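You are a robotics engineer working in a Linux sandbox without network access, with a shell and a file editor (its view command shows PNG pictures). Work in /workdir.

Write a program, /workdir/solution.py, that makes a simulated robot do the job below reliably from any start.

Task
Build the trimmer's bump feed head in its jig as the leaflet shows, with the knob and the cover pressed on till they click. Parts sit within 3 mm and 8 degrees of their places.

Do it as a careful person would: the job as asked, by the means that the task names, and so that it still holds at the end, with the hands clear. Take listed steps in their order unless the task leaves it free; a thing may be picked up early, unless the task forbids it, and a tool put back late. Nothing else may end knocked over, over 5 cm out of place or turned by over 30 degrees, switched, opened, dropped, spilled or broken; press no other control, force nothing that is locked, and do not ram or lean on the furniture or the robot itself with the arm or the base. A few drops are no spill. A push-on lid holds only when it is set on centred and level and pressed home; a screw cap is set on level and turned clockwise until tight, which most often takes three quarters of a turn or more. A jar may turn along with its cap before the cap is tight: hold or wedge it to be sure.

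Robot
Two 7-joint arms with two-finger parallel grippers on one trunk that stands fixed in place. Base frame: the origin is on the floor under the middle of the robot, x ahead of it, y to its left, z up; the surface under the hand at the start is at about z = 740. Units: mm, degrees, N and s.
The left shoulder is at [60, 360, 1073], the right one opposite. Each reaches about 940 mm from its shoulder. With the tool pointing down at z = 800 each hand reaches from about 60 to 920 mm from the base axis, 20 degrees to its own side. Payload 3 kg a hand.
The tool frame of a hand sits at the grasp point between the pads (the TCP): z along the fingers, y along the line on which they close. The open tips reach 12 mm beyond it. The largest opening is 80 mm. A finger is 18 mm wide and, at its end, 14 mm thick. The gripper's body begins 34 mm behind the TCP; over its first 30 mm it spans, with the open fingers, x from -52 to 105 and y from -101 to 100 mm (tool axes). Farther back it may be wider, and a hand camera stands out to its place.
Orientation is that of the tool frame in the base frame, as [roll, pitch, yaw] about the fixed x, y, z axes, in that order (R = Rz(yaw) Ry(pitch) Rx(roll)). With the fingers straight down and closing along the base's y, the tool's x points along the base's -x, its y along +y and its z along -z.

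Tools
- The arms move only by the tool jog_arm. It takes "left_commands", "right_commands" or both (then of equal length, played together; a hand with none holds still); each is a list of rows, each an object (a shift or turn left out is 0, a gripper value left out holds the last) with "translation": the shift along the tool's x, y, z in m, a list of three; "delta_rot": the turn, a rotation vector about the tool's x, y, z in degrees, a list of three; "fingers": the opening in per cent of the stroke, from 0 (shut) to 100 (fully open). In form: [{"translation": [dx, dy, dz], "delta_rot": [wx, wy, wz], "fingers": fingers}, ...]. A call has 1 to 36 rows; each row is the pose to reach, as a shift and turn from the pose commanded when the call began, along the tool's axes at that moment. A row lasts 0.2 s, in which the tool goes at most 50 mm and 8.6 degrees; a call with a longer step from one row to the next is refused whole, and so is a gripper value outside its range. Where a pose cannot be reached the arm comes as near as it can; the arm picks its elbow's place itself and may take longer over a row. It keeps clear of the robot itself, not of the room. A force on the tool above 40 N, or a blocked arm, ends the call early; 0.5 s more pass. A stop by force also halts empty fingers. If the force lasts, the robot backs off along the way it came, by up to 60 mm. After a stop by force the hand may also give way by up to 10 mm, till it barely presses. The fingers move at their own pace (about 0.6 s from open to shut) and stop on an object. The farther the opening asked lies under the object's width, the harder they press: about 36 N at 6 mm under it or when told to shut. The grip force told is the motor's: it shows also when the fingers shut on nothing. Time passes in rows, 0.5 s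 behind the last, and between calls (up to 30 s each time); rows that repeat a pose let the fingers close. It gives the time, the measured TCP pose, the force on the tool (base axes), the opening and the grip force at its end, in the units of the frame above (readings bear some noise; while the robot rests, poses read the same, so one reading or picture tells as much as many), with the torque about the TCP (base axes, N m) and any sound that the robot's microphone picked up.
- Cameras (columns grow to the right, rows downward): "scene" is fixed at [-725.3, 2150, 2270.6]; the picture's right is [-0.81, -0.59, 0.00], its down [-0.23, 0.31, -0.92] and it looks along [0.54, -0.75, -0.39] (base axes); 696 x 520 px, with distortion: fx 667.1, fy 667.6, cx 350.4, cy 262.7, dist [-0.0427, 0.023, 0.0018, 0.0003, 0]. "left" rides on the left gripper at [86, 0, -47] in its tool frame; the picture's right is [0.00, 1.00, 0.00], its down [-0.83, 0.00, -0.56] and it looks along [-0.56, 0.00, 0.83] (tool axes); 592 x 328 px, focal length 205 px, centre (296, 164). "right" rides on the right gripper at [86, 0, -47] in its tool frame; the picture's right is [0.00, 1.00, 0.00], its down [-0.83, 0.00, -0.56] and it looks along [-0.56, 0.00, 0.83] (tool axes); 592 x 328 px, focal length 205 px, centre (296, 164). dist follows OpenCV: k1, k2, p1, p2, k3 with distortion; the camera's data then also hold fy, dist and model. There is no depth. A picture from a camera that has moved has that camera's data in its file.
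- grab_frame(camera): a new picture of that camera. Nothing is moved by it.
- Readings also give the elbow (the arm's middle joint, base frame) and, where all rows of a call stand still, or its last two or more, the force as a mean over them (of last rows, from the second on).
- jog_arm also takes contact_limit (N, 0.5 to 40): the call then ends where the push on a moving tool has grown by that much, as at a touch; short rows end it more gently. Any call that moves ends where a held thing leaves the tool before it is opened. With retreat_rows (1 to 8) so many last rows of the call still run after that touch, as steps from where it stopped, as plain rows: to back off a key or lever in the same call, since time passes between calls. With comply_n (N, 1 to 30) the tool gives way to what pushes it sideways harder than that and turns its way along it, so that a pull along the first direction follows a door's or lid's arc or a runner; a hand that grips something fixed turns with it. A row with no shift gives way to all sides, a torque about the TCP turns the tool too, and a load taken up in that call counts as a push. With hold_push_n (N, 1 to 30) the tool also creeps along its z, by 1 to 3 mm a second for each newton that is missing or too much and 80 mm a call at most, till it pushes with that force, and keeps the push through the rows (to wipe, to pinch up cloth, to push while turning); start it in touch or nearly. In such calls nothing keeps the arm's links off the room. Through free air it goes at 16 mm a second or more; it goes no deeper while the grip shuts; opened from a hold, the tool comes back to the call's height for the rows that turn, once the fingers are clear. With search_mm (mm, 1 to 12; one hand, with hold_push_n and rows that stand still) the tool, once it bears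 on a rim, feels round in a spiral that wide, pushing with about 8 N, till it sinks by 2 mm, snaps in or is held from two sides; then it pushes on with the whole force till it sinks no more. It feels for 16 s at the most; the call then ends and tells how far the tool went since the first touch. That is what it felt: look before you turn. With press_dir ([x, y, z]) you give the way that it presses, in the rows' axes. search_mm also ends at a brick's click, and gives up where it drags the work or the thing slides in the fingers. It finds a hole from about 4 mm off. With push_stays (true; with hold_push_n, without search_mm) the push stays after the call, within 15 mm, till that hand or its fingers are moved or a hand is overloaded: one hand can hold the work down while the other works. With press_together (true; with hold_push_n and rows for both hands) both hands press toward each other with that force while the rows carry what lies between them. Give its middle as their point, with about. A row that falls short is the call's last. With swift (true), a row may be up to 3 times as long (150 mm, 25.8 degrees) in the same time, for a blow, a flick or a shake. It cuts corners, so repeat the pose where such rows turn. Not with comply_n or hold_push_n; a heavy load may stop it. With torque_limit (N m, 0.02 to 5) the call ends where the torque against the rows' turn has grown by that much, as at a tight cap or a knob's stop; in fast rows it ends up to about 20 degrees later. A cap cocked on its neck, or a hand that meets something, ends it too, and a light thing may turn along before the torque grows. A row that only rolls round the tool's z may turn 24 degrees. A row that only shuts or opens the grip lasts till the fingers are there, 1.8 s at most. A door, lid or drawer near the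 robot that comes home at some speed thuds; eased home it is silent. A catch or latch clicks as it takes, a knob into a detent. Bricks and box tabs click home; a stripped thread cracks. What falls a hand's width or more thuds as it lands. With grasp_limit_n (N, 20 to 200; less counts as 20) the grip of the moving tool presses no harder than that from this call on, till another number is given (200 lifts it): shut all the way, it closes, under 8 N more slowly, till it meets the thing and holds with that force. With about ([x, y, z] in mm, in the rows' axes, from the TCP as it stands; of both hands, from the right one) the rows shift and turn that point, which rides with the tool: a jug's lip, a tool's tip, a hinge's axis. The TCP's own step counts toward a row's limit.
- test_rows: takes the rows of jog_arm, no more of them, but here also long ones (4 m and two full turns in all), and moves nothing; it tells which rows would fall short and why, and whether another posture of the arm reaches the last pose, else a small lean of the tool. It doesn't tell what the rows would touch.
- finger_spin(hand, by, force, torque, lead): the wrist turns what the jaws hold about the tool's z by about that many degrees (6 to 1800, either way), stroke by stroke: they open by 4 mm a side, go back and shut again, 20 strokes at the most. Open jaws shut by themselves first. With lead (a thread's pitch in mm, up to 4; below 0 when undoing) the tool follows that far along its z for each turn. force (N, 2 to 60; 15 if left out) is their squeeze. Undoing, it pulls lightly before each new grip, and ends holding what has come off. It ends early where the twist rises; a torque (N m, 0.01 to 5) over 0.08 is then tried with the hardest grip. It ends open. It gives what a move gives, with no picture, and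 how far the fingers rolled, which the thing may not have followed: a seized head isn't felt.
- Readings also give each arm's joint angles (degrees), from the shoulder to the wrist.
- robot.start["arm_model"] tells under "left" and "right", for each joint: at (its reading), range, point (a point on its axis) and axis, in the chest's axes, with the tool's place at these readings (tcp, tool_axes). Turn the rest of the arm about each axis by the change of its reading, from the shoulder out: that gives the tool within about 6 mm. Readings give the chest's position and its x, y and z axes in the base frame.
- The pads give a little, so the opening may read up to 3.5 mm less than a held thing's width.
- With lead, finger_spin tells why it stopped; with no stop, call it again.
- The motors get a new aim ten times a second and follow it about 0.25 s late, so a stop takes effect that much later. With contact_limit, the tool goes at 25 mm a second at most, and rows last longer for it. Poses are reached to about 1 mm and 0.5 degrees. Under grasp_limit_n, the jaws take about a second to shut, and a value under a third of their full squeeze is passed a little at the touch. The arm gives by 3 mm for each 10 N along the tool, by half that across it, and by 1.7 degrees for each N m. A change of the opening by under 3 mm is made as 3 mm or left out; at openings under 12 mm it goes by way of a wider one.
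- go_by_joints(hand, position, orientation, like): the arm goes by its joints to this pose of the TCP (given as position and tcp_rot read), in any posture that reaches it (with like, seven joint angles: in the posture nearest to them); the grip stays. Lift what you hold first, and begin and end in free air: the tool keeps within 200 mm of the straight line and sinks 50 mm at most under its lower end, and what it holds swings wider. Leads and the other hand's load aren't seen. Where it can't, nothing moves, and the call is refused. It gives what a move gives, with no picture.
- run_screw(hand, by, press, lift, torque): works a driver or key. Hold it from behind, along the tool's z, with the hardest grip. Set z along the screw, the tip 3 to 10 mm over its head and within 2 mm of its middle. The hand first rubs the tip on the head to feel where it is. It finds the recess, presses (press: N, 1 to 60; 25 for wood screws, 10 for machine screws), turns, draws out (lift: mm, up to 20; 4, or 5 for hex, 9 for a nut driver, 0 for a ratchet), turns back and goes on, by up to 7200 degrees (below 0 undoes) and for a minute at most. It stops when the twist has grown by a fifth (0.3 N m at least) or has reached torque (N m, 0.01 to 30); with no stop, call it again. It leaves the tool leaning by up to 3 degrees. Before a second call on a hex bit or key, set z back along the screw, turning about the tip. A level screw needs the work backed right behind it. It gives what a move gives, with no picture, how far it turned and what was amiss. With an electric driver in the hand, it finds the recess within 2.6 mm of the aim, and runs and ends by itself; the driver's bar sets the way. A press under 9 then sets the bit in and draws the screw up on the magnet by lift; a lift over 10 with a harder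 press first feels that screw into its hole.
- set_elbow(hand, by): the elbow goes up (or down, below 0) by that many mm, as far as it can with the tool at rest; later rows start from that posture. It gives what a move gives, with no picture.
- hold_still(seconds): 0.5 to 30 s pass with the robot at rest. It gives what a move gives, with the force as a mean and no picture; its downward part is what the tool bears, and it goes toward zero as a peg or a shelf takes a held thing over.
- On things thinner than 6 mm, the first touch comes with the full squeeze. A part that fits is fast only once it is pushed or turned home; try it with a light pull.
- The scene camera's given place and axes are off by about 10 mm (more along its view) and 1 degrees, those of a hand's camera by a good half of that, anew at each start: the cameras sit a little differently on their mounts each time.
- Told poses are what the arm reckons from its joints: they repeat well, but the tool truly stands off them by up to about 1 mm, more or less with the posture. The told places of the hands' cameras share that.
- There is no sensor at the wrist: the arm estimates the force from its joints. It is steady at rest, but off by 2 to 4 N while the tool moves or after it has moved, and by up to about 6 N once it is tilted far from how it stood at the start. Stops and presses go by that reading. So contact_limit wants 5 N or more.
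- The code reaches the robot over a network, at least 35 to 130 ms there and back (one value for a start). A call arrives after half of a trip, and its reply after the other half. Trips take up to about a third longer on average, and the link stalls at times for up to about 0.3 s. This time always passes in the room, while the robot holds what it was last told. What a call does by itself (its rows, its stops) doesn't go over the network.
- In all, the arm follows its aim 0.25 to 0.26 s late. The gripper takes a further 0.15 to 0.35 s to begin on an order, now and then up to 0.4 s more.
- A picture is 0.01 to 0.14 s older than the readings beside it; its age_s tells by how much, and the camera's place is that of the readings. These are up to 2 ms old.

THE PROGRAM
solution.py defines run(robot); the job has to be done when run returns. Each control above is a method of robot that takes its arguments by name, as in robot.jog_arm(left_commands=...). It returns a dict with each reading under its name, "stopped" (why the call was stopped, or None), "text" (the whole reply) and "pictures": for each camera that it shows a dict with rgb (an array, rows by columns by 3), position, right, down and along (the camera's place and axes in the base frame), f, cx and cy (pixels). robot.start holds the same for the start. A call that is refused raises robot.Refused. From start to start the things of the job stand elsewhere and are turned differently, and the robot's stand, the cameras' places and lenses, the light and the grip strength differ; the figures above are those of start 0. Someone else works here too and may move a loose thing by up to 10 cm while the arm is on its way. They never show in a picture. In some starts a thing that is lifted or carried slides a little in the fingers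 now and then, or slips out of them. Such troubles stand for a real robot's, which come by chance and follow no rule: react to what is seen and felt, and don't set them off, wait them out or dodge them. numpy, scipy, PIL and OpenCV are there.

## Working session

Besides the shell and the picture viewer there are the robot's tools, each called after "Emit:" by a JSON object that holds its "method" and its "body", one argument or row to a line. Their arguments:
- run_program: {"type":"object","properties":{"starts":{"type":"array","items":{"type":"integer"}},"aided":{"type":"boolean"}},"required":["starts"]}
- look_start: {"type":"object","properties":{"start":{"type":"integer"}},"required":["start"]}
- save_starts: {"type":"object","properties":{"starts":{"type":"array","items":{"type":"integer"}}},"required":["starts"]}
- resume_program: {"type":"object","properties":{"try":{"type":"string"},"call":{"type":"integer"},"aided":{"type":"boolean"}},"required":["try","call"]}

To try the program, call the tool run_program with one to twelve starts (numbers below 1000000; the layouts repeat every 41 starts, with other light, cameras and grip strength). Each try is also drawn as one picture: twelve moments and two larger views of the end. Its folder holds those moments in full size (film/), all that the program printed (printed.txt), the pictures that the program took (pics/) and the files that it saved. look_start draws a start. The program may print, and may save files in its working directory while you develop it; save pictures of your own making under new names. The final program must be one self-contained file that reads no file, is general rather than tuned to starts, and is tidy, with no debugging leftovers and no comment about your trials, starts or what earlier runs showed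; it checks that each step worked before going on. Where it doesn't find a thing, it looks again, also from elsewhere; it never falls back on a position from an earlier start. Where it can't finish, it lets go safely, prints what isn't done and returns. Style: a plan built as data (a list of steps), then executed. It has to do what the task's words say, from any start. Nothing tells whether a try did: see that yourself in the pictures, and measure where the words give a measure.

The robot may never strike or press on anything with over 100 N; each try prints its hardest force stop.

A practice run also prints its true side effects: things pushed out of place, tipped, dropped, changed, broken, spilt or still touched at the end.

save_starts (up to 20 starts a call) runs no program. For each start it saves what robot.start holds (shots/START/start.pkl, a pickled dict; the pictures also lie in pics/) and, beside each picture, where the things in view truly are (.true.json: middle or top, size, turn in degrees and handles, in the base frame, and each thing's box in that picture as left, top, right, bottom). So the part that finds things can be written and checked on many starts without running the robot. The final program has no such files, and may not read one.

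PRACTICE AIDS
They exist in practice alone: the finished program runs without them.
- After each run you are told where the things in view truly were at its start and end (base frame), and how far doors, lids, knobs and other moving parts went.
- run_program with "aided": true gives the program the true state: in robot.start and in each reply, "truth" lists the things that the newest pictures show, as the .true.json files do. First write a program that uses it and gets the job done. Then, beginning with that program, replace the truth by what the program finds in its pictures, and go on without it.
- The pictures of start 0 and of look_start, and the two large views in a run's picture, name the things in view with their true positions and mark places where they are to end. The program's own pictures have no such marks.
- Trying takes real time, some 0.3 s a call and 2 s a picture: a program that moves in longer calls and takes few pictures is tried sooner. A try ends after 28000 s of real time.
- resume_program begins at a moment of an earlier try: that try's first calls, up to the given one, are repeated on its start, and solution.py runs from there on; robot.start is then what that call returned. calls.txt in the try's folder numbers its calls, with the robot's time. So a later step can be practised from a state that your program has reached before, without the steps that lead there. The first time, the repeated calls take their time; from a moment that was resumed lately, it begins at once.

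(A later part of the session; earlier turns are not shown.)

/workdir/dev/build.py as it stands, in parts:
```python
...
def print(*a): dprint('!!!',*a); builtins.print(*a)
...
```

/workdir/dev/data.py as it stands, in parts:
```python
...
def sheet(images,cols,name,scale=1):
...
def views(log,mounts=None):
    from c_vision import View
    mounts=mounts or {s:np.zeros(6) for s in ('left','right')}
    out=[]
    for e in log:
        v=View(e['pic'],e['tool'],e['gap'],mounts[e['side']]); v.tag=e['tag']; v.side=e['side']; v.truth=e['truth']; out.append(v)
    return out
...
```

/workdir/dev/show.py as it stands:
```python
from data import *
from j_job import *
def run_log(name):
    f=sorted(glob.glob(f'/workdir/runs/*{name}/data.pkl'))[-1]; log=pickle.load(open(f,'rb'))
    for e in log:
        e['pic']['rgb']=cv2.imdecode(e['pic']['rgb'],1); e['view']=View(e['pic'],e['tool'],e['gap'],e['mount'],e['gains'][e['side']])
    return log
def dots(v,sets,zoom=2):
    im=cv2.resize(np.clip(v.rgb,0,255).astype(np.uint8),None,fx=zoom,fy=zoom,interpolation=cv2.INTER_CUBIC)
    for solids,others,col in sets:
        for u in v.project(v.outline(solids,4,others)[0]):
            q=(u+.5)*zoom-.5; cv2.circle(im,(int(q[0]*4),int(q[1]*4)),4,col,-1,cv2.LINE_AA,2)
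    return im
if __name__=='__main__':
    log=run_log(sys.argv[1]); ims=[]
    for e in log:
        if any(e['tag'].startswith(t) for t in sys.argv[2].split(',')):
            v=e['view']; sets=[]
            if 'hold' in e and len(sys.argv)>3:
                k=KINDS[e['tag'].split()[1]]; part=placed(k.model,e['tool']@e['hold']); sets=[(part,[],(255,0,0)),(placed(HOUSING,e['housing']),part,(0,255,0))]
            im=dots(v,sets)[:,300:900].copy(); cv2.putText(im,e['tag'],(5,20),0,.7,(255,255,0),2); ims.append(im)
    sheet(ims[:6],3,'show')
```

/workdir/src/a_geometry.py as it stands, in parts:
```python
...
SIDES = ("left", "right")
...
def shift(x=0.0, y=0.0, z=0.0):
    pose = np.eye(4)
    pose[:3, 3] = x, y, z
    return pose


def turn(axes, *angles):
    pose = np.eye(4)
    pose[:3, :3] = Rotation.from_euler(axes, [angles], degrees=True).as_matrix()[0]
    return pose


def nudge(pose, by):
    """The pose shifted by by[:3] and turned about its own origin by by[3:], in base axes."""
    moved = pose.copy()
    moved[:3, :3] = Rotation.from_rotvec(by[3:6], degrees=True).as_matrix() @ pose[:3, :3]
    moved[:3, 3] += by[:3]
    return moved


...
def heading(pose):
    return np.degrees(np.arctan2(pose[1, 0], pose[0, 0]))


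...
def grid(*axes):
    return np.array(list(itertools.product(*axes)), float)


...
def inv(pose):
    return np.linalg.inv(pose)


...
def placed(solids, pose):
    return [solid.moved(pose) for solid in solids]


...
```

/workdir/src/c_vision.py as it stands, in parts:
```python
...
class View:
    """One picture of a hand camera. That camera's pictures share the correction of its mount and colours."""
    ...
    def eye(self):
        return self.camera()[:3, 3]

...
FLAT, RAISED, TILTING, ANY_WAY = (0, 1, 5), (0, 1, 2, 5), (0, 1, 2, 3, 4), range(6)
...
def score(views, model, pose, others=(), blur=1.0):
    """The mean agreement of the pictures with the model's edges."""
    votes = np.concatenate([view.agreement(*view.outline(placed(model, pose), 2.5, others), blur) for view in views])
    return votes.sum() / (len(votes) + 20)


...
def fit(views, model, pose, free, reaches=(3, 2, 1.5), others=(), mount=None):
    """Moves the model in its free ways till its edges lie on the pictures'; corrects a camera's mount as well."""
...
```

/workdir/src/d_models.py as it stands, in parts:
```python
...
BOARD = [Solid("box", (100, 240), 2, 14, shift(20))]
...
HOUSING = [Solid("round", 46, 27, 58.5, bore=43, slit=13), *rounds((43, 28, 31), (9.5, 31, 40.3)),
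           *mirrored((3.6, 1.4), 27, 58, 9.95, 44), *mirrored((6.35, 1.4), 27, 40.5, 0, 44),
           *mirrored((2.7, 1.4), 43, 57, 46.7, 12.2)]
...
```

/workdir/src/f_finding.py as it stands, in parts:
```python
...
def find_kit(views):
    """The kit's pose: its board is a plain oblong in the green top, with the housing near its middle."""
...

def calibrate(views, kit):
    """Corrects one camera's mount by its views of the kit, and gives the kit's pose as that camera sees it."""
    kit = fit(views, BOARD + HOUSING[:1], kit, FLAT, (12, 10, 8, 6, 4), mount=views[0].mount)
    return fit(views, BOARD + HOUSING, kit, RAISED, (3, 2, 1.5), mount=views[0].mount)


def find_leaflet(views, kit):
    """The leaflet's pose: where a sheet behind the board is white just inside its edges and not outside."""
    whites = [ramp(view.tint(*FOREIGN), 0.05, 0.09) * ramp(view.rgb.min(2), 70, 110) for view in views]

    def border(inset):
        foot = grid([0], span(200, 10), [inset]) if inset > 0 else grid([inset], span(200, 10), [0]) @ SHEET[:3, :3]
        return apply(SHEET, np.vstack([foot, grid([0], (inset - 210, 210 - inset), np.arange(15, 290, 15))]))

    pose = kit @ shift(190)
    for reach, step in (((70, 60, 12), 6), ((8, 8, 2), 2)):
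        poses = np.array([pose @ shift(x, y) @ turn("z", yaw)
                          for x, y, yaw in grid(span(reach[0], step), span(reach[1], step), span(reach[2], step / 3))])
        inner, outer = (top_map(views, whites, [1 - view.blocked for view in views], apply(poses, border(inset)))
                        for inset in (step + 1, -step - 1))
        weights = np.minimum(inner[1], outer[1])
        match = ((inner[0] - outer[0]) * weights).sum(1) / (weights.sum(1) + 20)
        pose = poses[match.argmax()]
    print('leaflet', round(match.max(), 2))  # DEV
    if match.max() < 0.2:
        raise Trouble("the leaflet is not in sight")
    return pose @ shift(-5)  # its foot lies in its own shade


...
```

View /workdir/pics/show.png

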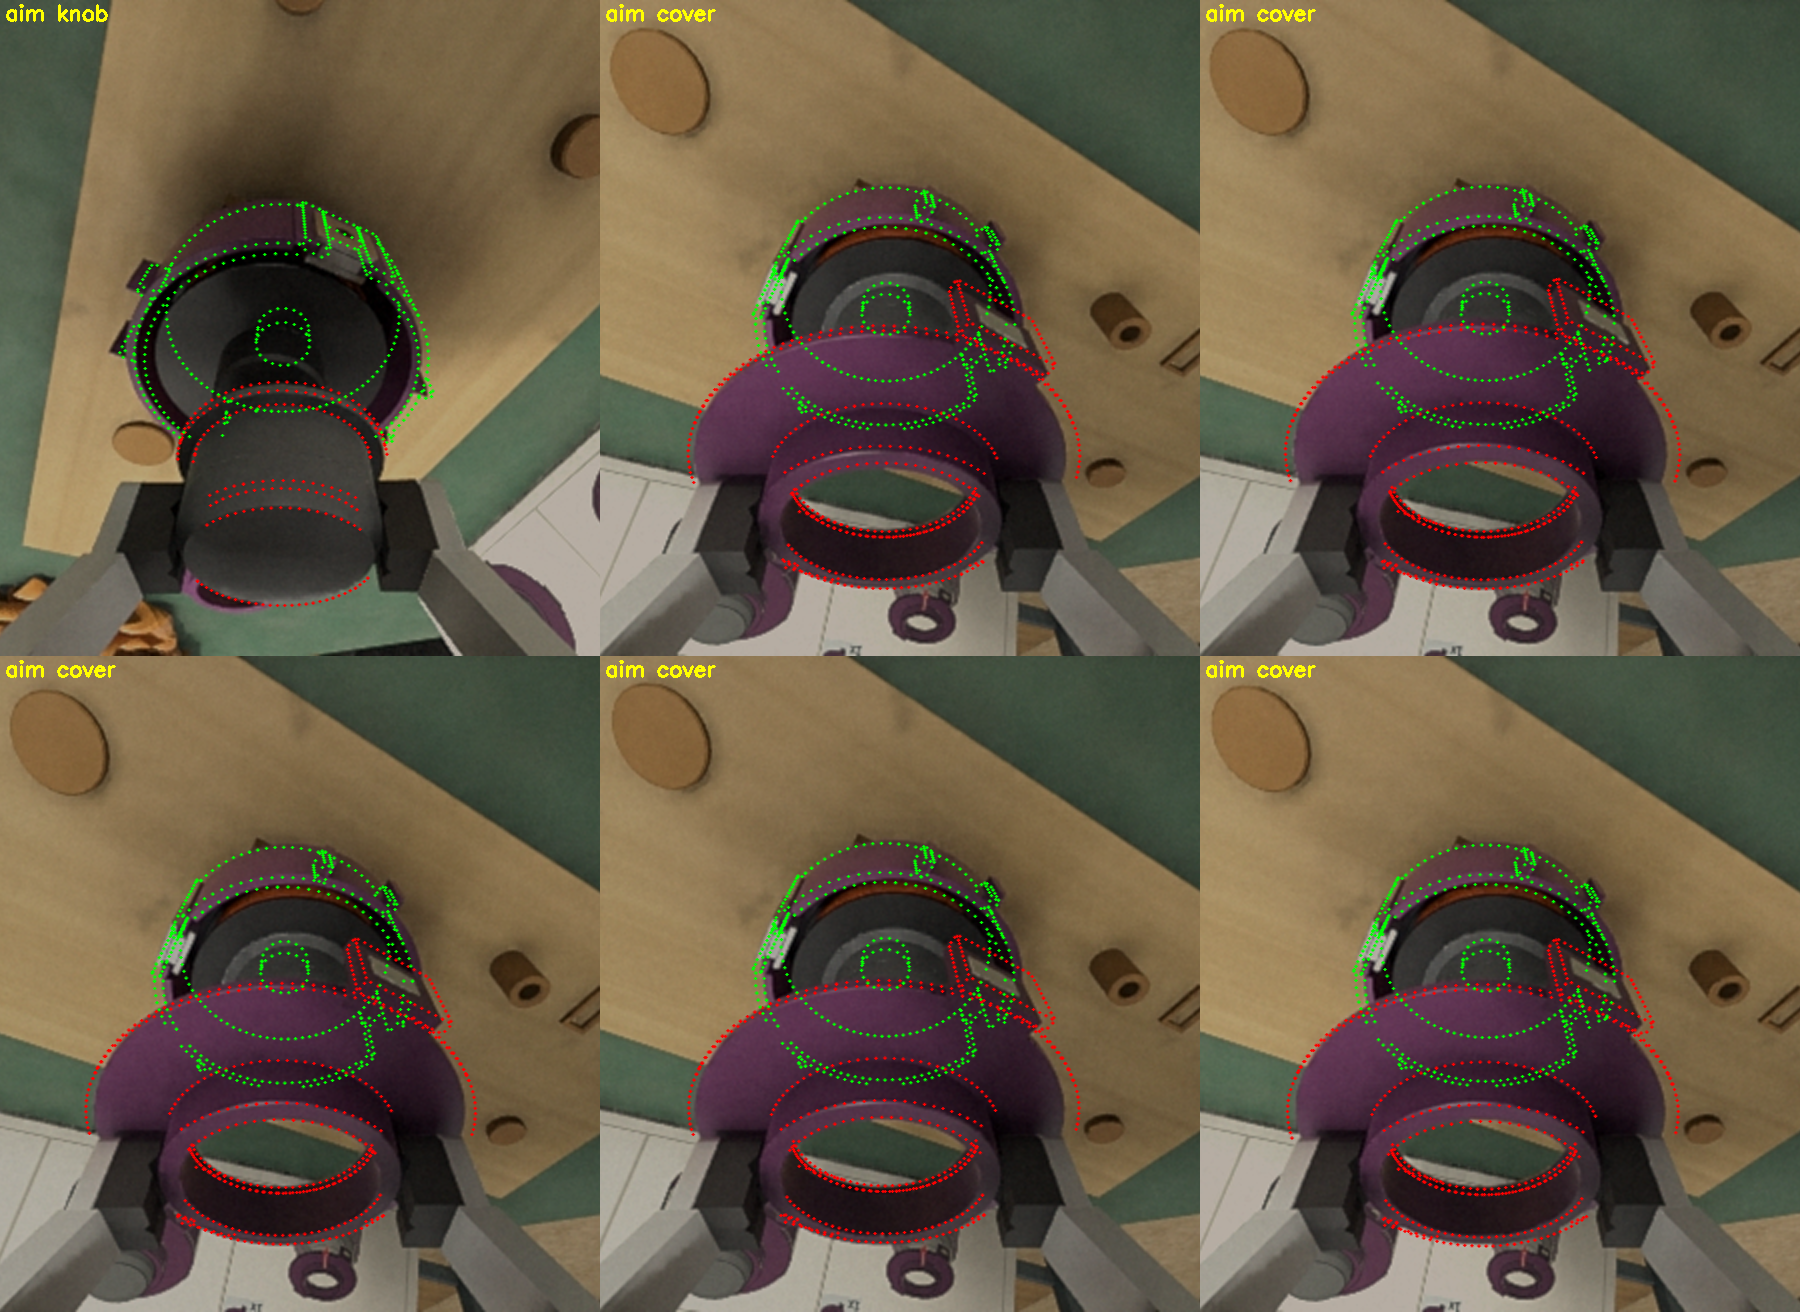

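```bash
cd /workdir && grep -h "housing \[" runs/021_start0/log.txt | cut -c1-150 | head -8; grep calibrated runs/021_start*/log.txt | cut -c10-150; python3 -c "
from PIL import Image
import glob
ims=[Image.open(sorted(glob.glob(f'runs/021_start{s}/film/*'))[-1]) for s in (26,8)]
print(ims[0].size)
W=sum(i.width for i in ims); s=Image.new('RGB',(W,ims[0].height)); x=0
for i in ims: s.paste(i,(x,0)); x+=i.width
s.save('pics/two.png')"
```

```text
[88 t173] housing [-0.1  0.2  0. ] -0.0 0.48 TRUE-est [ 0.1 -1.  -0.5] yaw -90.0 tilt 0 (est yaw 0.1 tilt 0.0)
[112 t215] housing [ 0.4 -0.1  0. ] 0.0 0.47 TRUE-est [-0.3 -0.9 -0.5] yaw -90.0 tilt 0 (est yaw 0.2 tilt 0.0)
[142 t269] housing [0.1 0.3 0. ] -0.3 0.52 TRUE-est [ 1.1 -0.1  0. ] yaw -91.0 tilt 0 (est yaw -0.3 tilt 0.0)
[213 t396] housing [-0.1  0.1  0. ] 1.1 0.49 TRUE-est [ 1.2 -0.2  0. ] yaw -90.0 tilt 0 (est yaw 0.8 tilt 0.0)
[242 t445] housing [0.4 0.1 0. ] -0.7 0.43 TRUE-est [ 0.8 -0.3  0. ] yaw -90.0 tilt 0 (est yaw 0.1 tilt 0.0)
[273 t514] housing [-0.  -1.5  0. ] -1.4 0.21 TRUE-est [-2.3  0.6 -0.5] yaw -90.0 tilt 0 (est yaw -1.2 tilt 0.0)
[298 t554] housing [0.6 1.  0. ] 0.4 0.15 TRUE-est [-2.9  0.7 -0.5] yaw -90.0 tilt 0 (est yaw -0.8 tilt 0.0)
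[377 t692] housing [0.8 1.1 0. ] -1.3 0.18 TRUE-est [-3.1  0.5 -0.5] yaw -90.0 tilt 0 (est yaw -2.5 tilt 0.0)
start0/log.txt:calibrated right [ 2.7 -2.1 -0.2 -0.   0.1  0.4] [695.  -19.2 740.6] 0.1 0.55
start0/log.txt:calibrated left [ 4.4  0.8  7.3 -0.1  0.  -0.4] [693.8 -20.2 740.1] -0.0 0.52
start1/log.txt:calibrated right [ 1.7 -3.8 -6.6  0.6  0.3 -0.2] [745.2  29.1 740.3] -0.0 0.56
start1/log.txt:calibrated left [ 5.2  2.3 -4.5  0.4 -0.1 -0.5] [744.   29.8 741.2] 0.1 0.55
start10/log.txt:calibrated right [ -1.5   3.7 -10.4   0.1  -0.4   0.1] [744.8 -69.7 740.3] 0.0 0.55
start10/log.txt:calibrated left [  3.4  -3.8 -10.6   0.2  -0.    0.1] [746.  -70.1 738.8] -0.0 0.56
start11/log.txt:calibrated right [-3.3  6.2 -6.8 -0.4 -0.6  0.4] [693.5 -69.5 740.7] 0.0 0.53
start11/log.txt:calibrated left [ 1.9  2.  -6.2 -0.7 -0.3 -0.1] [694.2 -68.1 738.8] 0.3 0.24
start2/log.txt:calibrated right [-5.  -0.6 -7.9 -0.1 -0.4 -0.1] [745.5 -19.7 740.8] 0.0 0.54
start2/log.txt:calibrated left [-3.6 -2.   0.9  0.2 -0.2  0.2] [744.6 -20.8 740.2] 0.0 0.52
start26/log.txt:calibrated right [ 3.  -3.5 13.7  0.1 -0.3  0.1] [695.5  29.8 739.4] -0.0 0.55
start26/log.txt:calibrated left [-2.2  2.2 15.8  0.2  0.  -0.1] [694.9  29.2 740.5] -0.0 0.51
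start4/log.txt:calibrated right [-3.4  4.5  2.5  0.5 -0.4 -0.1] [653.9 -28.9 738.7] -179.9 0.51
start4/log.txt:calibrated left [ 5.9  1.2 -1.8 -0.4  0.  -0.3] [655.5 -29.5 739.7] 179.9 0.52
start5/log.txt:calibrated right [-0.9  0.1 -3.3  0.2 -0.2  0.4] [645.4 -70.  740.5] -0.0 0.52
start5/log.txt:calibrated left [-0.7 -1.  13.5  0.2  0.2  0.1] [645.5 -71.2 739.5] 0.1 0.51
start6/log.txt:calibrated right [ 5.   5.6 -4.9  0.4 -0.   0. ] [694.8 -69.9 741.1] -0.0 0.52
start6/log.txt:calibrated left [-3.9 -6.7 -0.5 -0.1 -0.1  0.2] [694.2 -71.4 740. ] 0.0 0.56
start7/log.txt:calibrated right [ 1.5  4.9 -1.4 -0.3 -0.4 -0.3] [744.6 -70.4 740.3] -0.0 0.51
start7/log.txt:calibrated left [ 2.4 -2.6  5.8  0.5 -0.6  0.9] [745.5 -69.8 740.8] -0.1 0.56
start8/log.txt:calibrated right [-0.2 -2.8 -0.5  0.3 -0.3  0.4] [644.6 -70.1 742.2] 0.0 0.53
start8/log.txt:calibrated left [ 0.8 -0.6 -6.5 -0.3 -0.1 -0. ] [644.8 -68.6 739.7] -0.1 0.54
start9/log.txt:calibrated right [-4.3 -3.5 -5.9 -0.1  0.4  0.1] [645.4 -70.4 740.8] 0.0 0.55
start9/log.txt:calibrated left [-2.3  1.4  6.7  0.2  0.2  0.8] [643.8 -70.1 740.2] -0.1 0.55
(640, 400)
```

View /workdir/runs/021_start8/film.png

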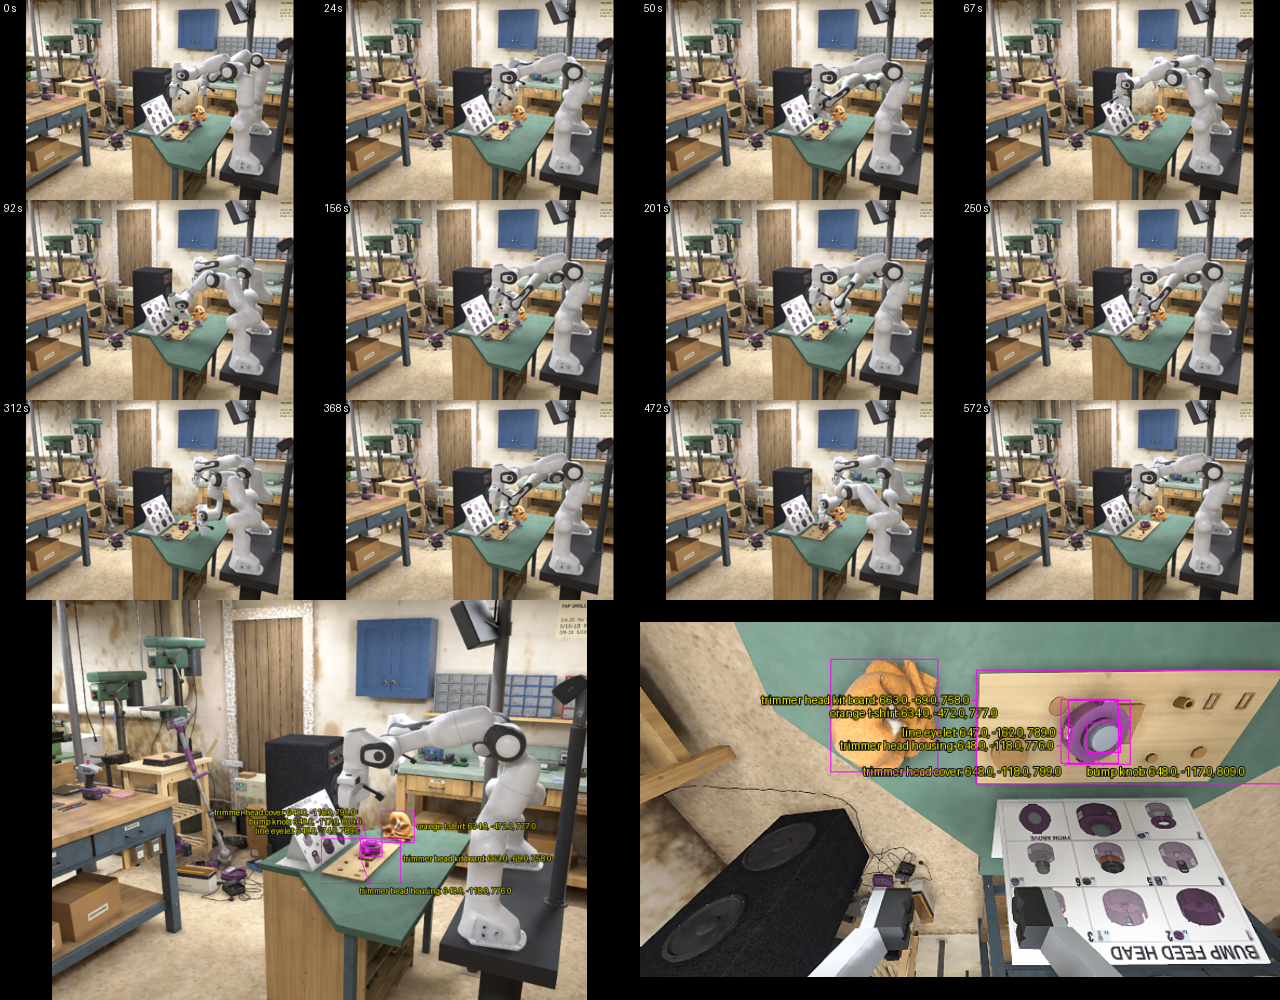

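```bash
cd /workdir/dev && cat data.py | head -40; cat > s_cal.py <<'EOF'
from show import *
log=run_log(sys.argv[1]); side=sys.argv[2]
es=[e for e in log if e['side']==side and e['tag']=='housing']
t=[x for e in es for x in e['truth'] if 'housing' in x['name']][0]
kit=shift(t['centre'][0],t['centre'][1],740)@turn('z',t['yaw']+90)
ims=[]
for e in es:
    v=e['view']; print(v.mount.round(2), round(score([v],HOUSING,kit),2), e['pic'].get('age_s'))
    ims.append(dots(v,[(placed(HOUSING+BOARD,kit),[],(0,255,0))],1.5))
sheet(ims,2,'show')
EOF
python3 s_cal.py 021_start11 left
```

```text
import sys,pickle,glob,time,os; sys.path.insert(0,'/workdir/src')
import numpy as np, cv2
np.set_printoptions(suppress=True,precision=1,linewidth=200)
def sets():
    d={}
    for f in sorted(glob.glob('/workdir/runs/*/data.pkl')):
        d[int(f.split('start')[1].split('/')[0])]=f
    return d
def load(s):
    log=pickle.load(open(sets()[s],'rb'))
    for e in log: e['pic']['rgb']=cv2.imdecode(e['pic']['rgb'],1)
    return log
def truths(log):
    out={}
    for e in log:
        for t in e['truth']:
            key=t['name'].split()[-1]
            if key=='eyelet':
                old=[k for k in out if 'eyelet' in k]
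                d=[np.linalg.norm(np.subtract(out[k]['centre'],t['centre'])) for k in old]
                key=old[int(np.argmin(d))] if d and (min(d)<5 or len(old)==2) else key+str(len(old))
            out[key]=t
    return out
def sheet(images,cols,name,scale=1):
    h=max(i.shape[0] for i in images); w=max(i.shape[1] for i in images)
    rows=(len(images)+cols-1)//cols
    S=np.zeros((rows*h,cols*w,3),np.uint8)
    for k,i in enumerate(images):
        if i.ndim==2: i=np.dstack([i]*3)
        S[k//cols*h:k//cols*h+i.shape[0],k%cols*w:k%cols*w+i.shape[1]]=i
    if scale!=1: S=cv2.resize(S,None,fx=scale,fy=scale,interpolation=cv2.INTER_AREA if scale<1 else cv2.INTER_CUBIC)
    cv2.imwrite(f'/workdir/pics/{name}.png',S[:,:,::-1])
def good():
    return [s for s,f in sets().items() if os.path.getsize(f)>1e6]
def views(log,mounts=None):
    from c_vision import View
    mounts=mounts or {s:np.zeros(6) for s in ('left','right')}
    out=[]
    for e in log:
        v=View(e['pic'],e['tool'],e['gap'],mounts[e['side']]); v.tag=e['tag']; v.side=e['side']; v.truth=e['truth']; out.append(v)
[ 1.9  2.  -6.2 -0.7 -0.3 -0.1] 0.27 0.043
[ 1.9  2.  -6.2 -0.7 -0.3 -0.1] 0.16 0.034
[ 1.9  2.  -6.2 -0.7 -0.3 -0.1] 0.13 0.034
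[ 1.9  2.  -6.2 -0.7 -0.3 -0.1] 0.22 0.025
```

View /workdir/pics/show.png

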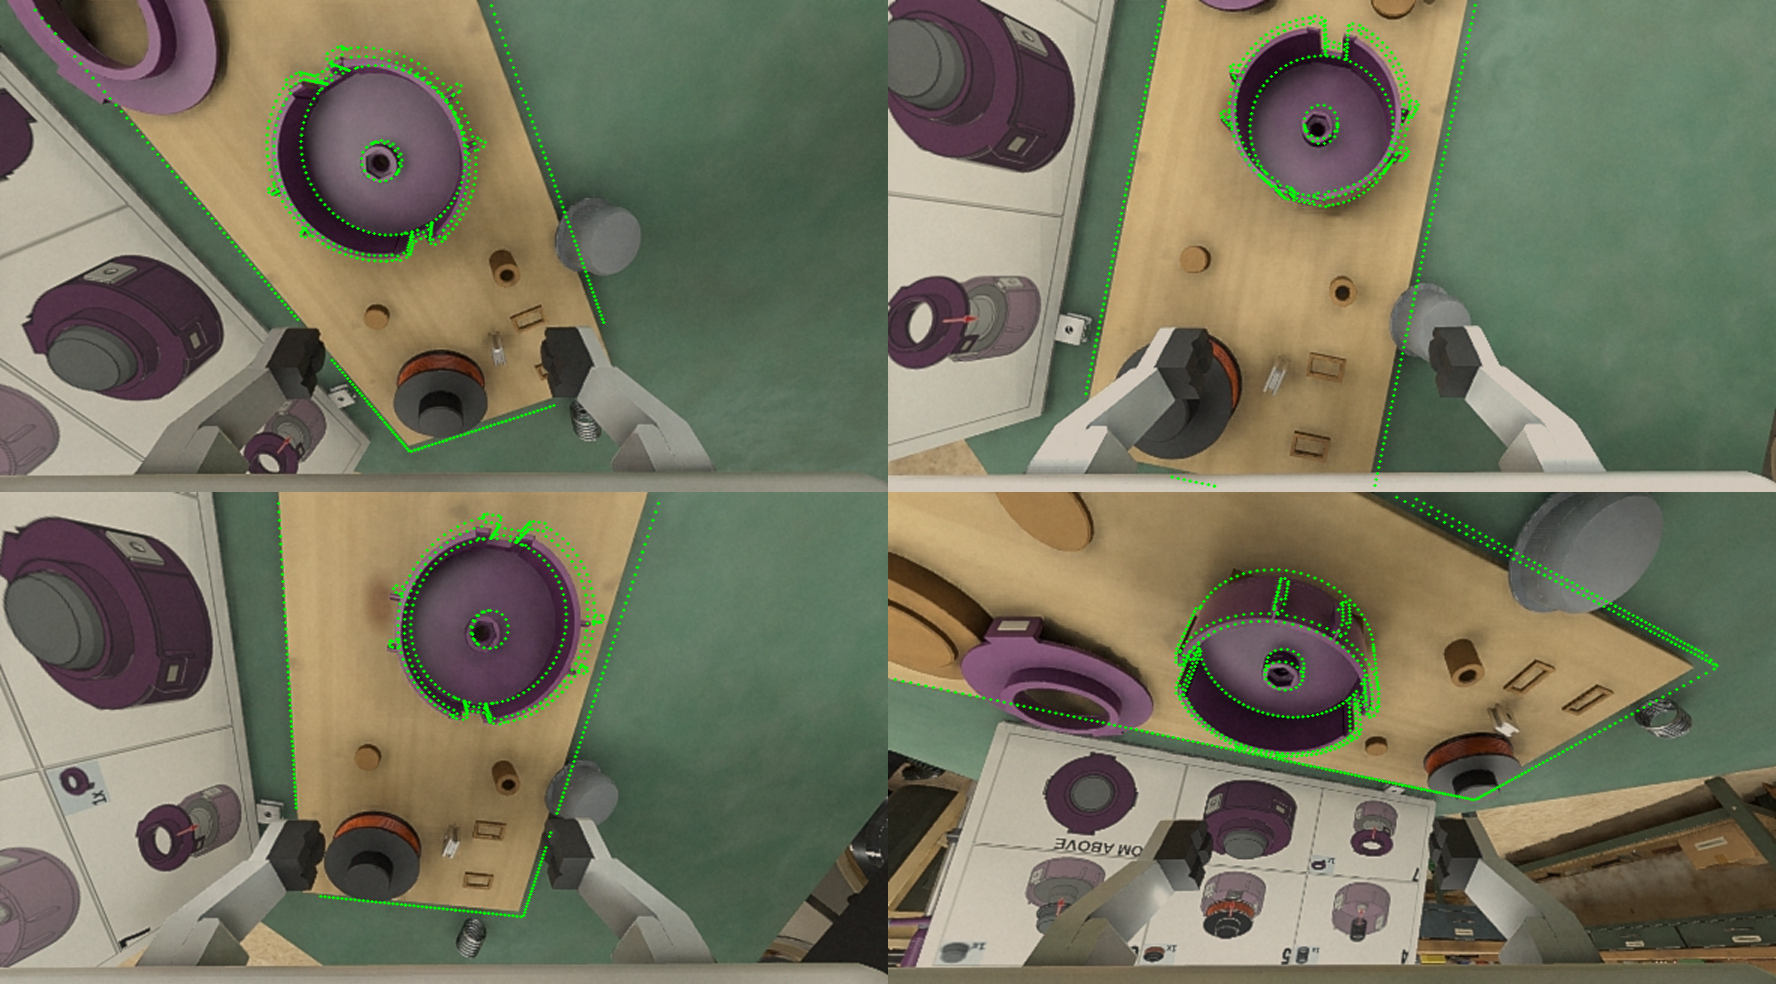

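```bash
cd /workdir && python3 - <<'EOF'
import re
p='src/f_finding.py'; s=open(p).read()
old=s[s.index('def calibrate'):s.index('def find_leaflet')]
new='''def calibrate(views, kit, others):
    """Corrects one camera's mount by its views of the kit; gives how well the kit then fits, and its pose."""
    mount, tries = views[0].mount, []
    for guess in ((0, 0, 0), (0, 0, -14), (0, 0, 14), *grid((-5, 5), (-5, 5), (-18, 0, 18))):
        mount[:] = *guess, 0, 0, 0
        pose = fit(views, BOARD + HOUSING[:1], kit, FLAT, (12, 10, 8, 6, 4), others, mount)
        pose = fit(views, BOARD + HOUSING, pose, RAISED, (4, 3, 2, 1.5), others, mount)
        tries.append((score(views[-4:], HOUSING, pose, others), pose, mount.copy()))
        if tries[-1][0] > 0.46:
            break
    quality, pose, mount[:] = max(tries, key=lambda entry: entry[0])
    print('tries', np.round([t[0] for t in tries], 2))  # DEV
    return quality, pose


'''
open(p,'w').write(s.replace(old,new))
EOF
cd dev; cat > t_cal.py <<'EOF'
from show import *
rng=np.random.default_rng(1)
for name in sys.argv[1:]:
    log=run_log(name)
    t=[x for e in log[:10] for x in e['truth'] if 'housing' in x['name']][0]
    for side in SIDES:
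        es=[]
        for e in log:
            if e['tag'] not in('over','survey','housing'): break
            if e['side']==side: es.append(e)
        for k in range(3):
            mount=np.zeros(6); vs=[View(e['pic'],e['tool'],e['gap'],mount,e['gains'][side]) for e in es]
            err=np.zeros(6) if k==0 else rng.normal(size=6)*[5,5,12,.5,.5,.5]
            if k:
                for v in vs: v.told=v.told@nudge(np.eye(4),good)@inv(nudge(np.eye(4),err))
            kit=shift(t['centre'][0],t['centre'][1],740)@turn('z',t['yaw']+90)@shift(*rng.normal(size=2)*4)@turn('z',rng.normal())
            t0=time.time(); q,pose=calibrate(vs,kit,[])
            if k==0: good=mount.copy()
            print(name,side,k,round(q,2),mount,'err',(mount-err) if k else '',(pose[:2,3]-t['centre'][:2]),round(time.time()-t0,1))
EOF
python3 t_cal.py 021_start11 021_start26 021_start4 021_start10 021_start7 2>&1 | cut -c1-200
```

```text
tries [0.5]
021_start11 left 0 0.51 [  4.1   2.5 -14.3  -0.8   0.    0.3] err  [-0.8  0.4] 1.7
tries [0.5]
021_start11 left 1 0.51 [-6.3  4.5  5.3 -0.3  0.2  0.2] err [ 0.2 -0.  -0.1 -0.  -0.   0. ] [-1.   0.4] 1.7
tries [0.5]
021_start11 left 2 0.52 [-3.5 -0.9 -5.9  0.3 -0.  -0.1] err [ 0.2 -0.1 -0.1 -0.  -0.   0. ] [-0.9  0.3] 1.6
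tries [0.5]
021_start11 right 0 0.52 [-3.3  6.2 -6.8 -0.4 -0.6  0.4] err  [-1.5  0.5] 1.8
tries [0.5]
021_start11 right 1 0.52 [-13.5  -9.3  -2.2  -0.2   0.1   0.1] err [ 0.1  0.1 -0.1  0.  -0.   0. ] [-1.5  0.5] 1.8
tries [0.5]
021_start11 right 2 0.52 [10.2  3.3  7.9 -0.3 -0.8  0.1] err [-0.1  0.  -0.1  0.   0.   0. ] [-1.5  0.5] 1.8
tries [0.5]
021_start26 left 0 0.51 [-2.2  2.2 15.8  0.2  0.  -0.1] err  [-0.1 -0.8] 2.0
tries [0.5]
021_start26 left 1 0.51 [ 0.5  0.2 -6.   0.3  0.4  0.2] err [ 0. -0.  0.  0. -0. -0.] [-0.  -0.8] 2.0
tries [0.5]
021_start26 left 2 0.51 [ 4.4 -5.3 11.  -0.  -0.6 -0.2] err [-0.  0. -0.  0.  0. -0.] [-0.1 -0.8] 2.0
tries [0.6]
021_start26 right 0 0.55 [ 3.  -3.5 13.7  0.1 -0.3  0.1] err  [ 0.5 -0.2] 1.7
tries [0.6]
021_start26 right 1 0.55 [  1.2   3.7 -19.6   0.1   0.6  -0.1] err [ 0.  -0.1  0.1 -0.  -0.   0. ] [ 0.6 -0.2] 1.6
tries [0.6]
021_start26 right 2 0.55 [  4.5  -1.8 -17.7  -0.1  -0.2   0.4] err [-0.  -0.1  0.1 -0.   0.  -0. ] [ 0.6 -0.2] 1.7
tries [0.5]
021_start4 left 0 0.52 [ 5.9  1.2 -1.8 -0.4  0.  -0.3] err  [0.5 0.5] 1.8
tries [0.5]
021_start4 left 1 0.52 [ 0.   2.2  5.6  0.4  0.1 -0. ] err [ 0. -0. -0. -0. -0. -0.] [0.5 0.5] 1.8
tries [0.5]
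021_start4 left 2 0.52 [ -0.7   0.2 -17.1   0.2  -0.3   0.4] err [ 0. -0.  0. -0.  0. -0.] [0.5 0.5] 1.7
tries [0.5]
021_start4 right 0 0.51 [-3.4  4.5  2.5  0.5 -0.4 -0.1] err  [-1.1  1.1] 1.9
tries [0.5]
021_start4 right 1 0.51 [ 8.7 -0.5 -8.3  0.1 -0.1  0.4] err [-0.   0.1 -0.   0.   0.  -0. ] [-1.1  1.1] 1.9
tries [0.5]
021_start4 right 2 0.51 [ 2.3 -5.   7.8  0.8 -0.8 -1.2] err [-0.   0.1 -0.2  0.   0.   0. ] [-1.1  1.1] 2.0
tries [0.6]
021_start10 left 0 0.56 [  3.4  -3.8 -10.6   0.2  -0.    0.1] err  [ 1.  -0.1] 1.8
tries [0.6]
021_start10 left 1 0.56 [-2.5 -1.7  6.4 -0.2  0.1 -0.1] err [ 0.  0. -0.  0. -0.  0.] [ 1.  -0.1] 1.8
tries [0.6]
021_start10 left 2 0.56 [  0.   -5.6 -13.1   0.7  -0.   -0. ] err [ 0. -0.  0. -0. -0.  0.] [ 1.  -0.1] 1.8
tries [0.6]
021_start10 right 0 0.55 [ -1.5   3.7 -10.4   0.1  -0.4   0.1] err  [-0.2  0.3] 1.8
tries [0.6]
021_start10 right 1 0.55 [  4.2  -2.9 -12.7  -0.4  -0.2   0.8] err [-0.  0. -0.  0.  0. -0.] [-0.2  0.3] 1.9
tries [0.6]
021_start10 right 2 0.55 [ 0.   4.5 -2.8 -0.3  0.1  0.3] err [ 0.  0. -0.  0. -0. -0.] [-0.2  0.3] 1.7
tries [0.6]
021_start7 left 0 0.56 [ 2.4 -2.6  5.8  0.5 -0.6  0.9] err  [0.5 0.2] 1.9
tries [0.6]
021_start7 left 1 0.56 [ 0.6 -0.1  2.1 -0.8  0.4 -0.3] err [ 0.  0.  0.  0. -0.  0.] [0.5 0.2] 1.8
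tries [0.6]
021_start7 left 2 0.56 [  2.5   0.7 -11.1   1.4   0.4  -0.6] err [ 0.  -0.1  0.  -0.  -0.   0. ] [0.5 0.2] 1.9
tries [0.5]
021_start7 right 0 0.51 [ 1.5  4.9 -1.4 -0.3 -0.4 -0.3] err  [-0.4 -0.4] 1.8
tries [0.5]
021_start7 right 1 0.51 [  4.8 -13.4   0.4  -0.8   0.6   0.1] err [ 0.   0.1 -0.1  0.  -0.  -0. ] [-0.4 -0.4] 1.7
tries [0.5]
021_start7 right 2 0.51 [10.1 -5.3  4.4 -0.3 -0.  -0.6] err [-0.   0.1 -0.   0.   0.   0. ] [-0.4 -0.4] 1.7
```

```bash
cd /workdir/dev; cat > t_cal2.py <<'EOF'
from show import *
log=run_log('021_start11'); mounts={s:np.zeros(6) for s in SIDES}
vs={s:[View(e['pic'],e['tool'],e['gap'],mounts[s],e['gains'][s]) for e in log if e['side']==s] for s in SIDES}
kit=find_kit(vs['left'][:2]+vs['right'][:2]); print(kit[:3,3],heading(kit))
np.set_printoptions(precision=2)
for s in SIDES: q,p=calibrate(vs[s],kit,[]); print(q,p[:3,3],mounts[s])
EOF
python3 t_cal2.py; cd ..; for s in 1 4 10; do grep -n -B7 -A6 "STOPPED" runs/021_start$s/log.txt | cut -c1-190; echo; done | head -120
```

```text
kit 1.75 0.42
[681.7 -62.5 740. ] 0.6180090481786938
tries [0.22 0.22 0.15 0.14 0.07 0.1  0.13 0.14 0.11 0.23 0.21 0.14 0.51]
0.5126236684064567 [694.17 -69.65 739.88] [  4.06   2.46 -14.27  -0.78   0.03   0.33]
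tries [0.52]
0.5233874455243622 [693.53 -69.51 740.71] [-3.31  6.22 -6.77 -0.41 -0.61  0.42]
32-[89 t164] let go TRUE-est [ 0.  -1.5  0. ] yaw 120.0 tilt 0 (est yaw -150.0 tilt 0.0)
33-   made out bolt 0.81 [523.1  68.6 756. ] 0 30 [0.81 0.33 0.44 0.44 0.34 0.34 0.41] 3
34-   move left 0 1.9
35-[96 t171] prepared bolt left fit 1.9 tool [-180.    0. -150.] TRUE-est [ 0.9 -0.6  0. ] yaw 120.0 tilt 0 (est yaw 30.2 tilt 0.0)
36-   confirm 1.0 0.81
37-[102 t185] gripped 12.2 off [0.2 0.4 0.5] TRUE-est [0.6 0.4 0. ] yaw 120.0 tilt 2 (est yaw 30.2 tilt 0.0)
38-      HEARD go_by_joints ['heard: thud']
39:      STOPPED go_by_joints stopped (left hand): the held thing left the tool; the commanded pose is now the measured one
40-!!! To put the bolt into its socket, it tries again: the left arm did not get where it was sent: stopped (left hand): the held thing left the tool; the commanded pose is now the measured 
41-   peak 0.6 [ 795. -151.  774.]
42-   made out cover 0.5 [ 794.9 -150.8  770.2] 0 0
43-   peak 0.76 [810. 287. 768.]
44-   peak 0.25 [ 681. -109.  756.]
45-   made out spool 0.53 [811.3 286.5 769.3] 17 0
--
68-[158 t304] put down 0.3 TRUE-est [1.  1.5 0.2] yaw 132.0 tilt 83 (est yaw 135.5 tilt 83.0)
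69-[160 t307] let go TRUE-est [0.  1.5 0.2] yaw 131.0 tilt 83 (est yaw 135.5 tilt 83.0)
70-   made out bolt 0.84 [523.7  70.1 746. ] 83 136 [0.29 0.84 0.68 0.7  0.64 0.37 0.59] 3
71-   move left 4 7.8
72-[166 t314] prepared bolt left stage 7.8 tool [ 180.  -48. -134.] TRUE-est [0.3 0.9 0.2] yaw 131.0 tilt 83 (est yaw 136.5 tilt 83.0)
73-   confirm 1.0 0.77
74-[173 t329] gripped 14.0 off [-0.1  0.3 -0.1] TRUE-est [0.3 0.6 0.2] yaw 133.0 tilt 83 (est yaw 136.5 tilt 83.0)
75:      STOPPED jog_arm stopped in row 4 (left hand): the held thing left the tool; the commanded pose is now the measured one
76-!!! To put the bolt into its socket, it tries again: the left hand met something.
77-   peak 0.6 [ 795. -151.  774.]
78-   made out cover 0.54 [ 795.2 -151.   769.7] 0 180
79-   peak 0.71 [810. 284. 774.]
80-   peak 0.24 [ 684. -115.  756.]
81-   made out spool 0.54 [811.4 286.4 769.1] 16 0

71-[201 t345] pressed 0.7 TRUE-est [ 0.4 -1.3  0.3] yaw 65.0 tilt 0 (est yaw 79.8 tilt 0.0)
72-[202 t346] ===== put the spool in
73-   made out spool 0.51 [ 599.2 -208.7  770.8] 0 0
74-   move right 0 1.3
75-[212 t360] prepared spool right fit 1.3 tool [-180.    0.   90.] TRUE-est [ 0.8 -1.3  1.2] yaw 90.0 tilt 0 (est yaw -0.0 tilt 0.3)
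76-   confirm 0.52
77-[218 t370] gripped 33.2 off [0.4 0.5 0.2] TRUE-est [ 0.6 -1.1  2.2] yaw 90.0 tilt 0 (est yaw -0.0 tilt 0.3)
78:      STOPPED jog_arm stopped in row 4 (right hand): the held thing left the tool; the commanded pose is now the measured one
79-!!! To put the spool in, it tries again: the right hand met something.
80-   peak 0.58 [574. 219. 756.]
81-   made out cover 0.53 [573.5 219.8 755.1] 19 6
82-   peak 0.8 [ 598. -207.  774.]
83-   peak 0.32 [ 757. -234.  756.]
84-   made out spool 0.56 [ 597.2 -207.7  770.9] 0 0

49-[137 t240] put down 0.7 TRUE-est [-1.1  0.9  0.2] yaw -30.0 tilt 15 (est yaw -120.0 tilt 15.0)
50-[139 t242] let go TRUE-est [ 1.9 -0.1 -0.8] yaw -30.0 tilt 0 (est yaw -120.0 tilt 0.0)
51-   made out eyelet 0.88 [528.3  89.9 748.3] 0 60 [0.88 0.81 0.6  0.32 0.47] 3
52-   move left 0 1.7
53-[145 t248] prepared eyelet left fit 1.7 tool [-180.    0. -120.] TRUE-est [-0.3  0.1  0. ] yaw -30.0 tilt 0 (est yaw 60.0 tilt 0.0)
54-   confirm 1.0 0.8
55-[151 t261] gripped 7.8 off [-0.5  0.2 -0.4] TRUE-est [-0.3  0.1  0. ] yaw -30.0 tilt 1 (est yaw 60.0 tilt 0.0)
56:      STOPPED jog_arm stopped in row 4 (left hand): the held thing left the tool; the commanded pose is now the measured one
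57-!!! To put an eyelet into the left slot, it tries again: the left hand met something.
58-   peak 0.39 [ 757. -322.  756.]
59-   made out cover 0.53 [ 756.4 -320.4  754.1] 3 180
60-   peak 0.82 [805. 161. 774.]
61-   peak 0.38 [637. -22. 756.]
62-   made out spool 0.55 [804.3 159.7 771.5] 0 0
--
73-   made out eyelet 0.71 [527.6  88.8 747.4] 0 60 [0.71 0.66 0.58 0.32 0.41] 4
74-   made out spring 0.83 [ 839.2 -270.6  766.2] 0 8 [0.41 0.44 0.52 0.83 0.66] 4
75-   made out eyelet 0.86 [754.2  50.5 762. ] 0 161 [0.86 0.8  0.59 0.41 0.5 ] 3
76-   move left 0 2.0
77-[197 t349] prepared eyelet left fit 2.0 tool [180.   0. 161.] TRUE-est [-1.2  0.5  1.2] yaw -109.0 tilt 0 (est yaw 161.5 tilt 0.0)
78-   confirm 1.0 0.82
79-[203 t362] gripped 7.8 off [0.2 0.4 0.4] TRUE-est [-1.2  1.5  1.2] yaw -109.0 tilt 0 (est yaw 161.5 tilt 0.0)
80:      STOPPED jog_arm stopped in row 4 (left hand): the held thing left the tool; the commanded pose is now the measured one
81-!!! To put an eyelet into the left slot, it tries again: the left hand met something.
82-   peak 0.49 [ 757. -322.  756.]
83-   made out cover 0.51 [ 756.4 -320.4  753.7] 3 180
84-   peak 0.78 [805. 161. 774.]
85-   peak 0.37 [634. -25. 756.]
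86-   peak 0.22 [391. 161. 792.]
--
131-[333 t593] pressed 0.3 TRUE-est [ 0.   0.8 -0.3] yaw -22.0 tilt 0 (est yaw -19.3 tilt 0.0)
132-[334 t594] ===== put the spool in
133-   made out spool 0.55 [803.9 159.6 771. ] 0 0
134-   move left 0 2.4
135-[344 t607] prepared spool left fit 2.4 tool [-180.   -5.   30.] TRUE-est [-0.9  0.4  1. ] yaw -127.0 tilt 0 (est yaw 0.0 tilt 0.4)
136-   confirm 0.56
137-[350 t619] gripped 33.0 off [ 0.6 -0.1  0.1] TRUE-est [0.1 0.3 2.1] yaw -127.0 tilt 0 (est yaw 0.0 tilt 0.4)
138:      STOPPED go_by_joints stopped (left hand): the held thing left the tool; the commanded pose is now the measured one
139-!!! To put the spool in, it tries again: the left arm did not get where it was sent: stopped (left hand): the held thing left the tool; the commanded pose is now the measured one.
140-   peak 0.45 [ 757. -322.  756.]
141-   made out cover 0.52 [ 756.4 -320.5  754.1] 3 0
142-   peak 0.83 [781.  23. 780.]
143-   peak 0.37 [637. -22. 756.]
144-   made out spool 0.58 [781.6  23.9 775.3] 8 0
```

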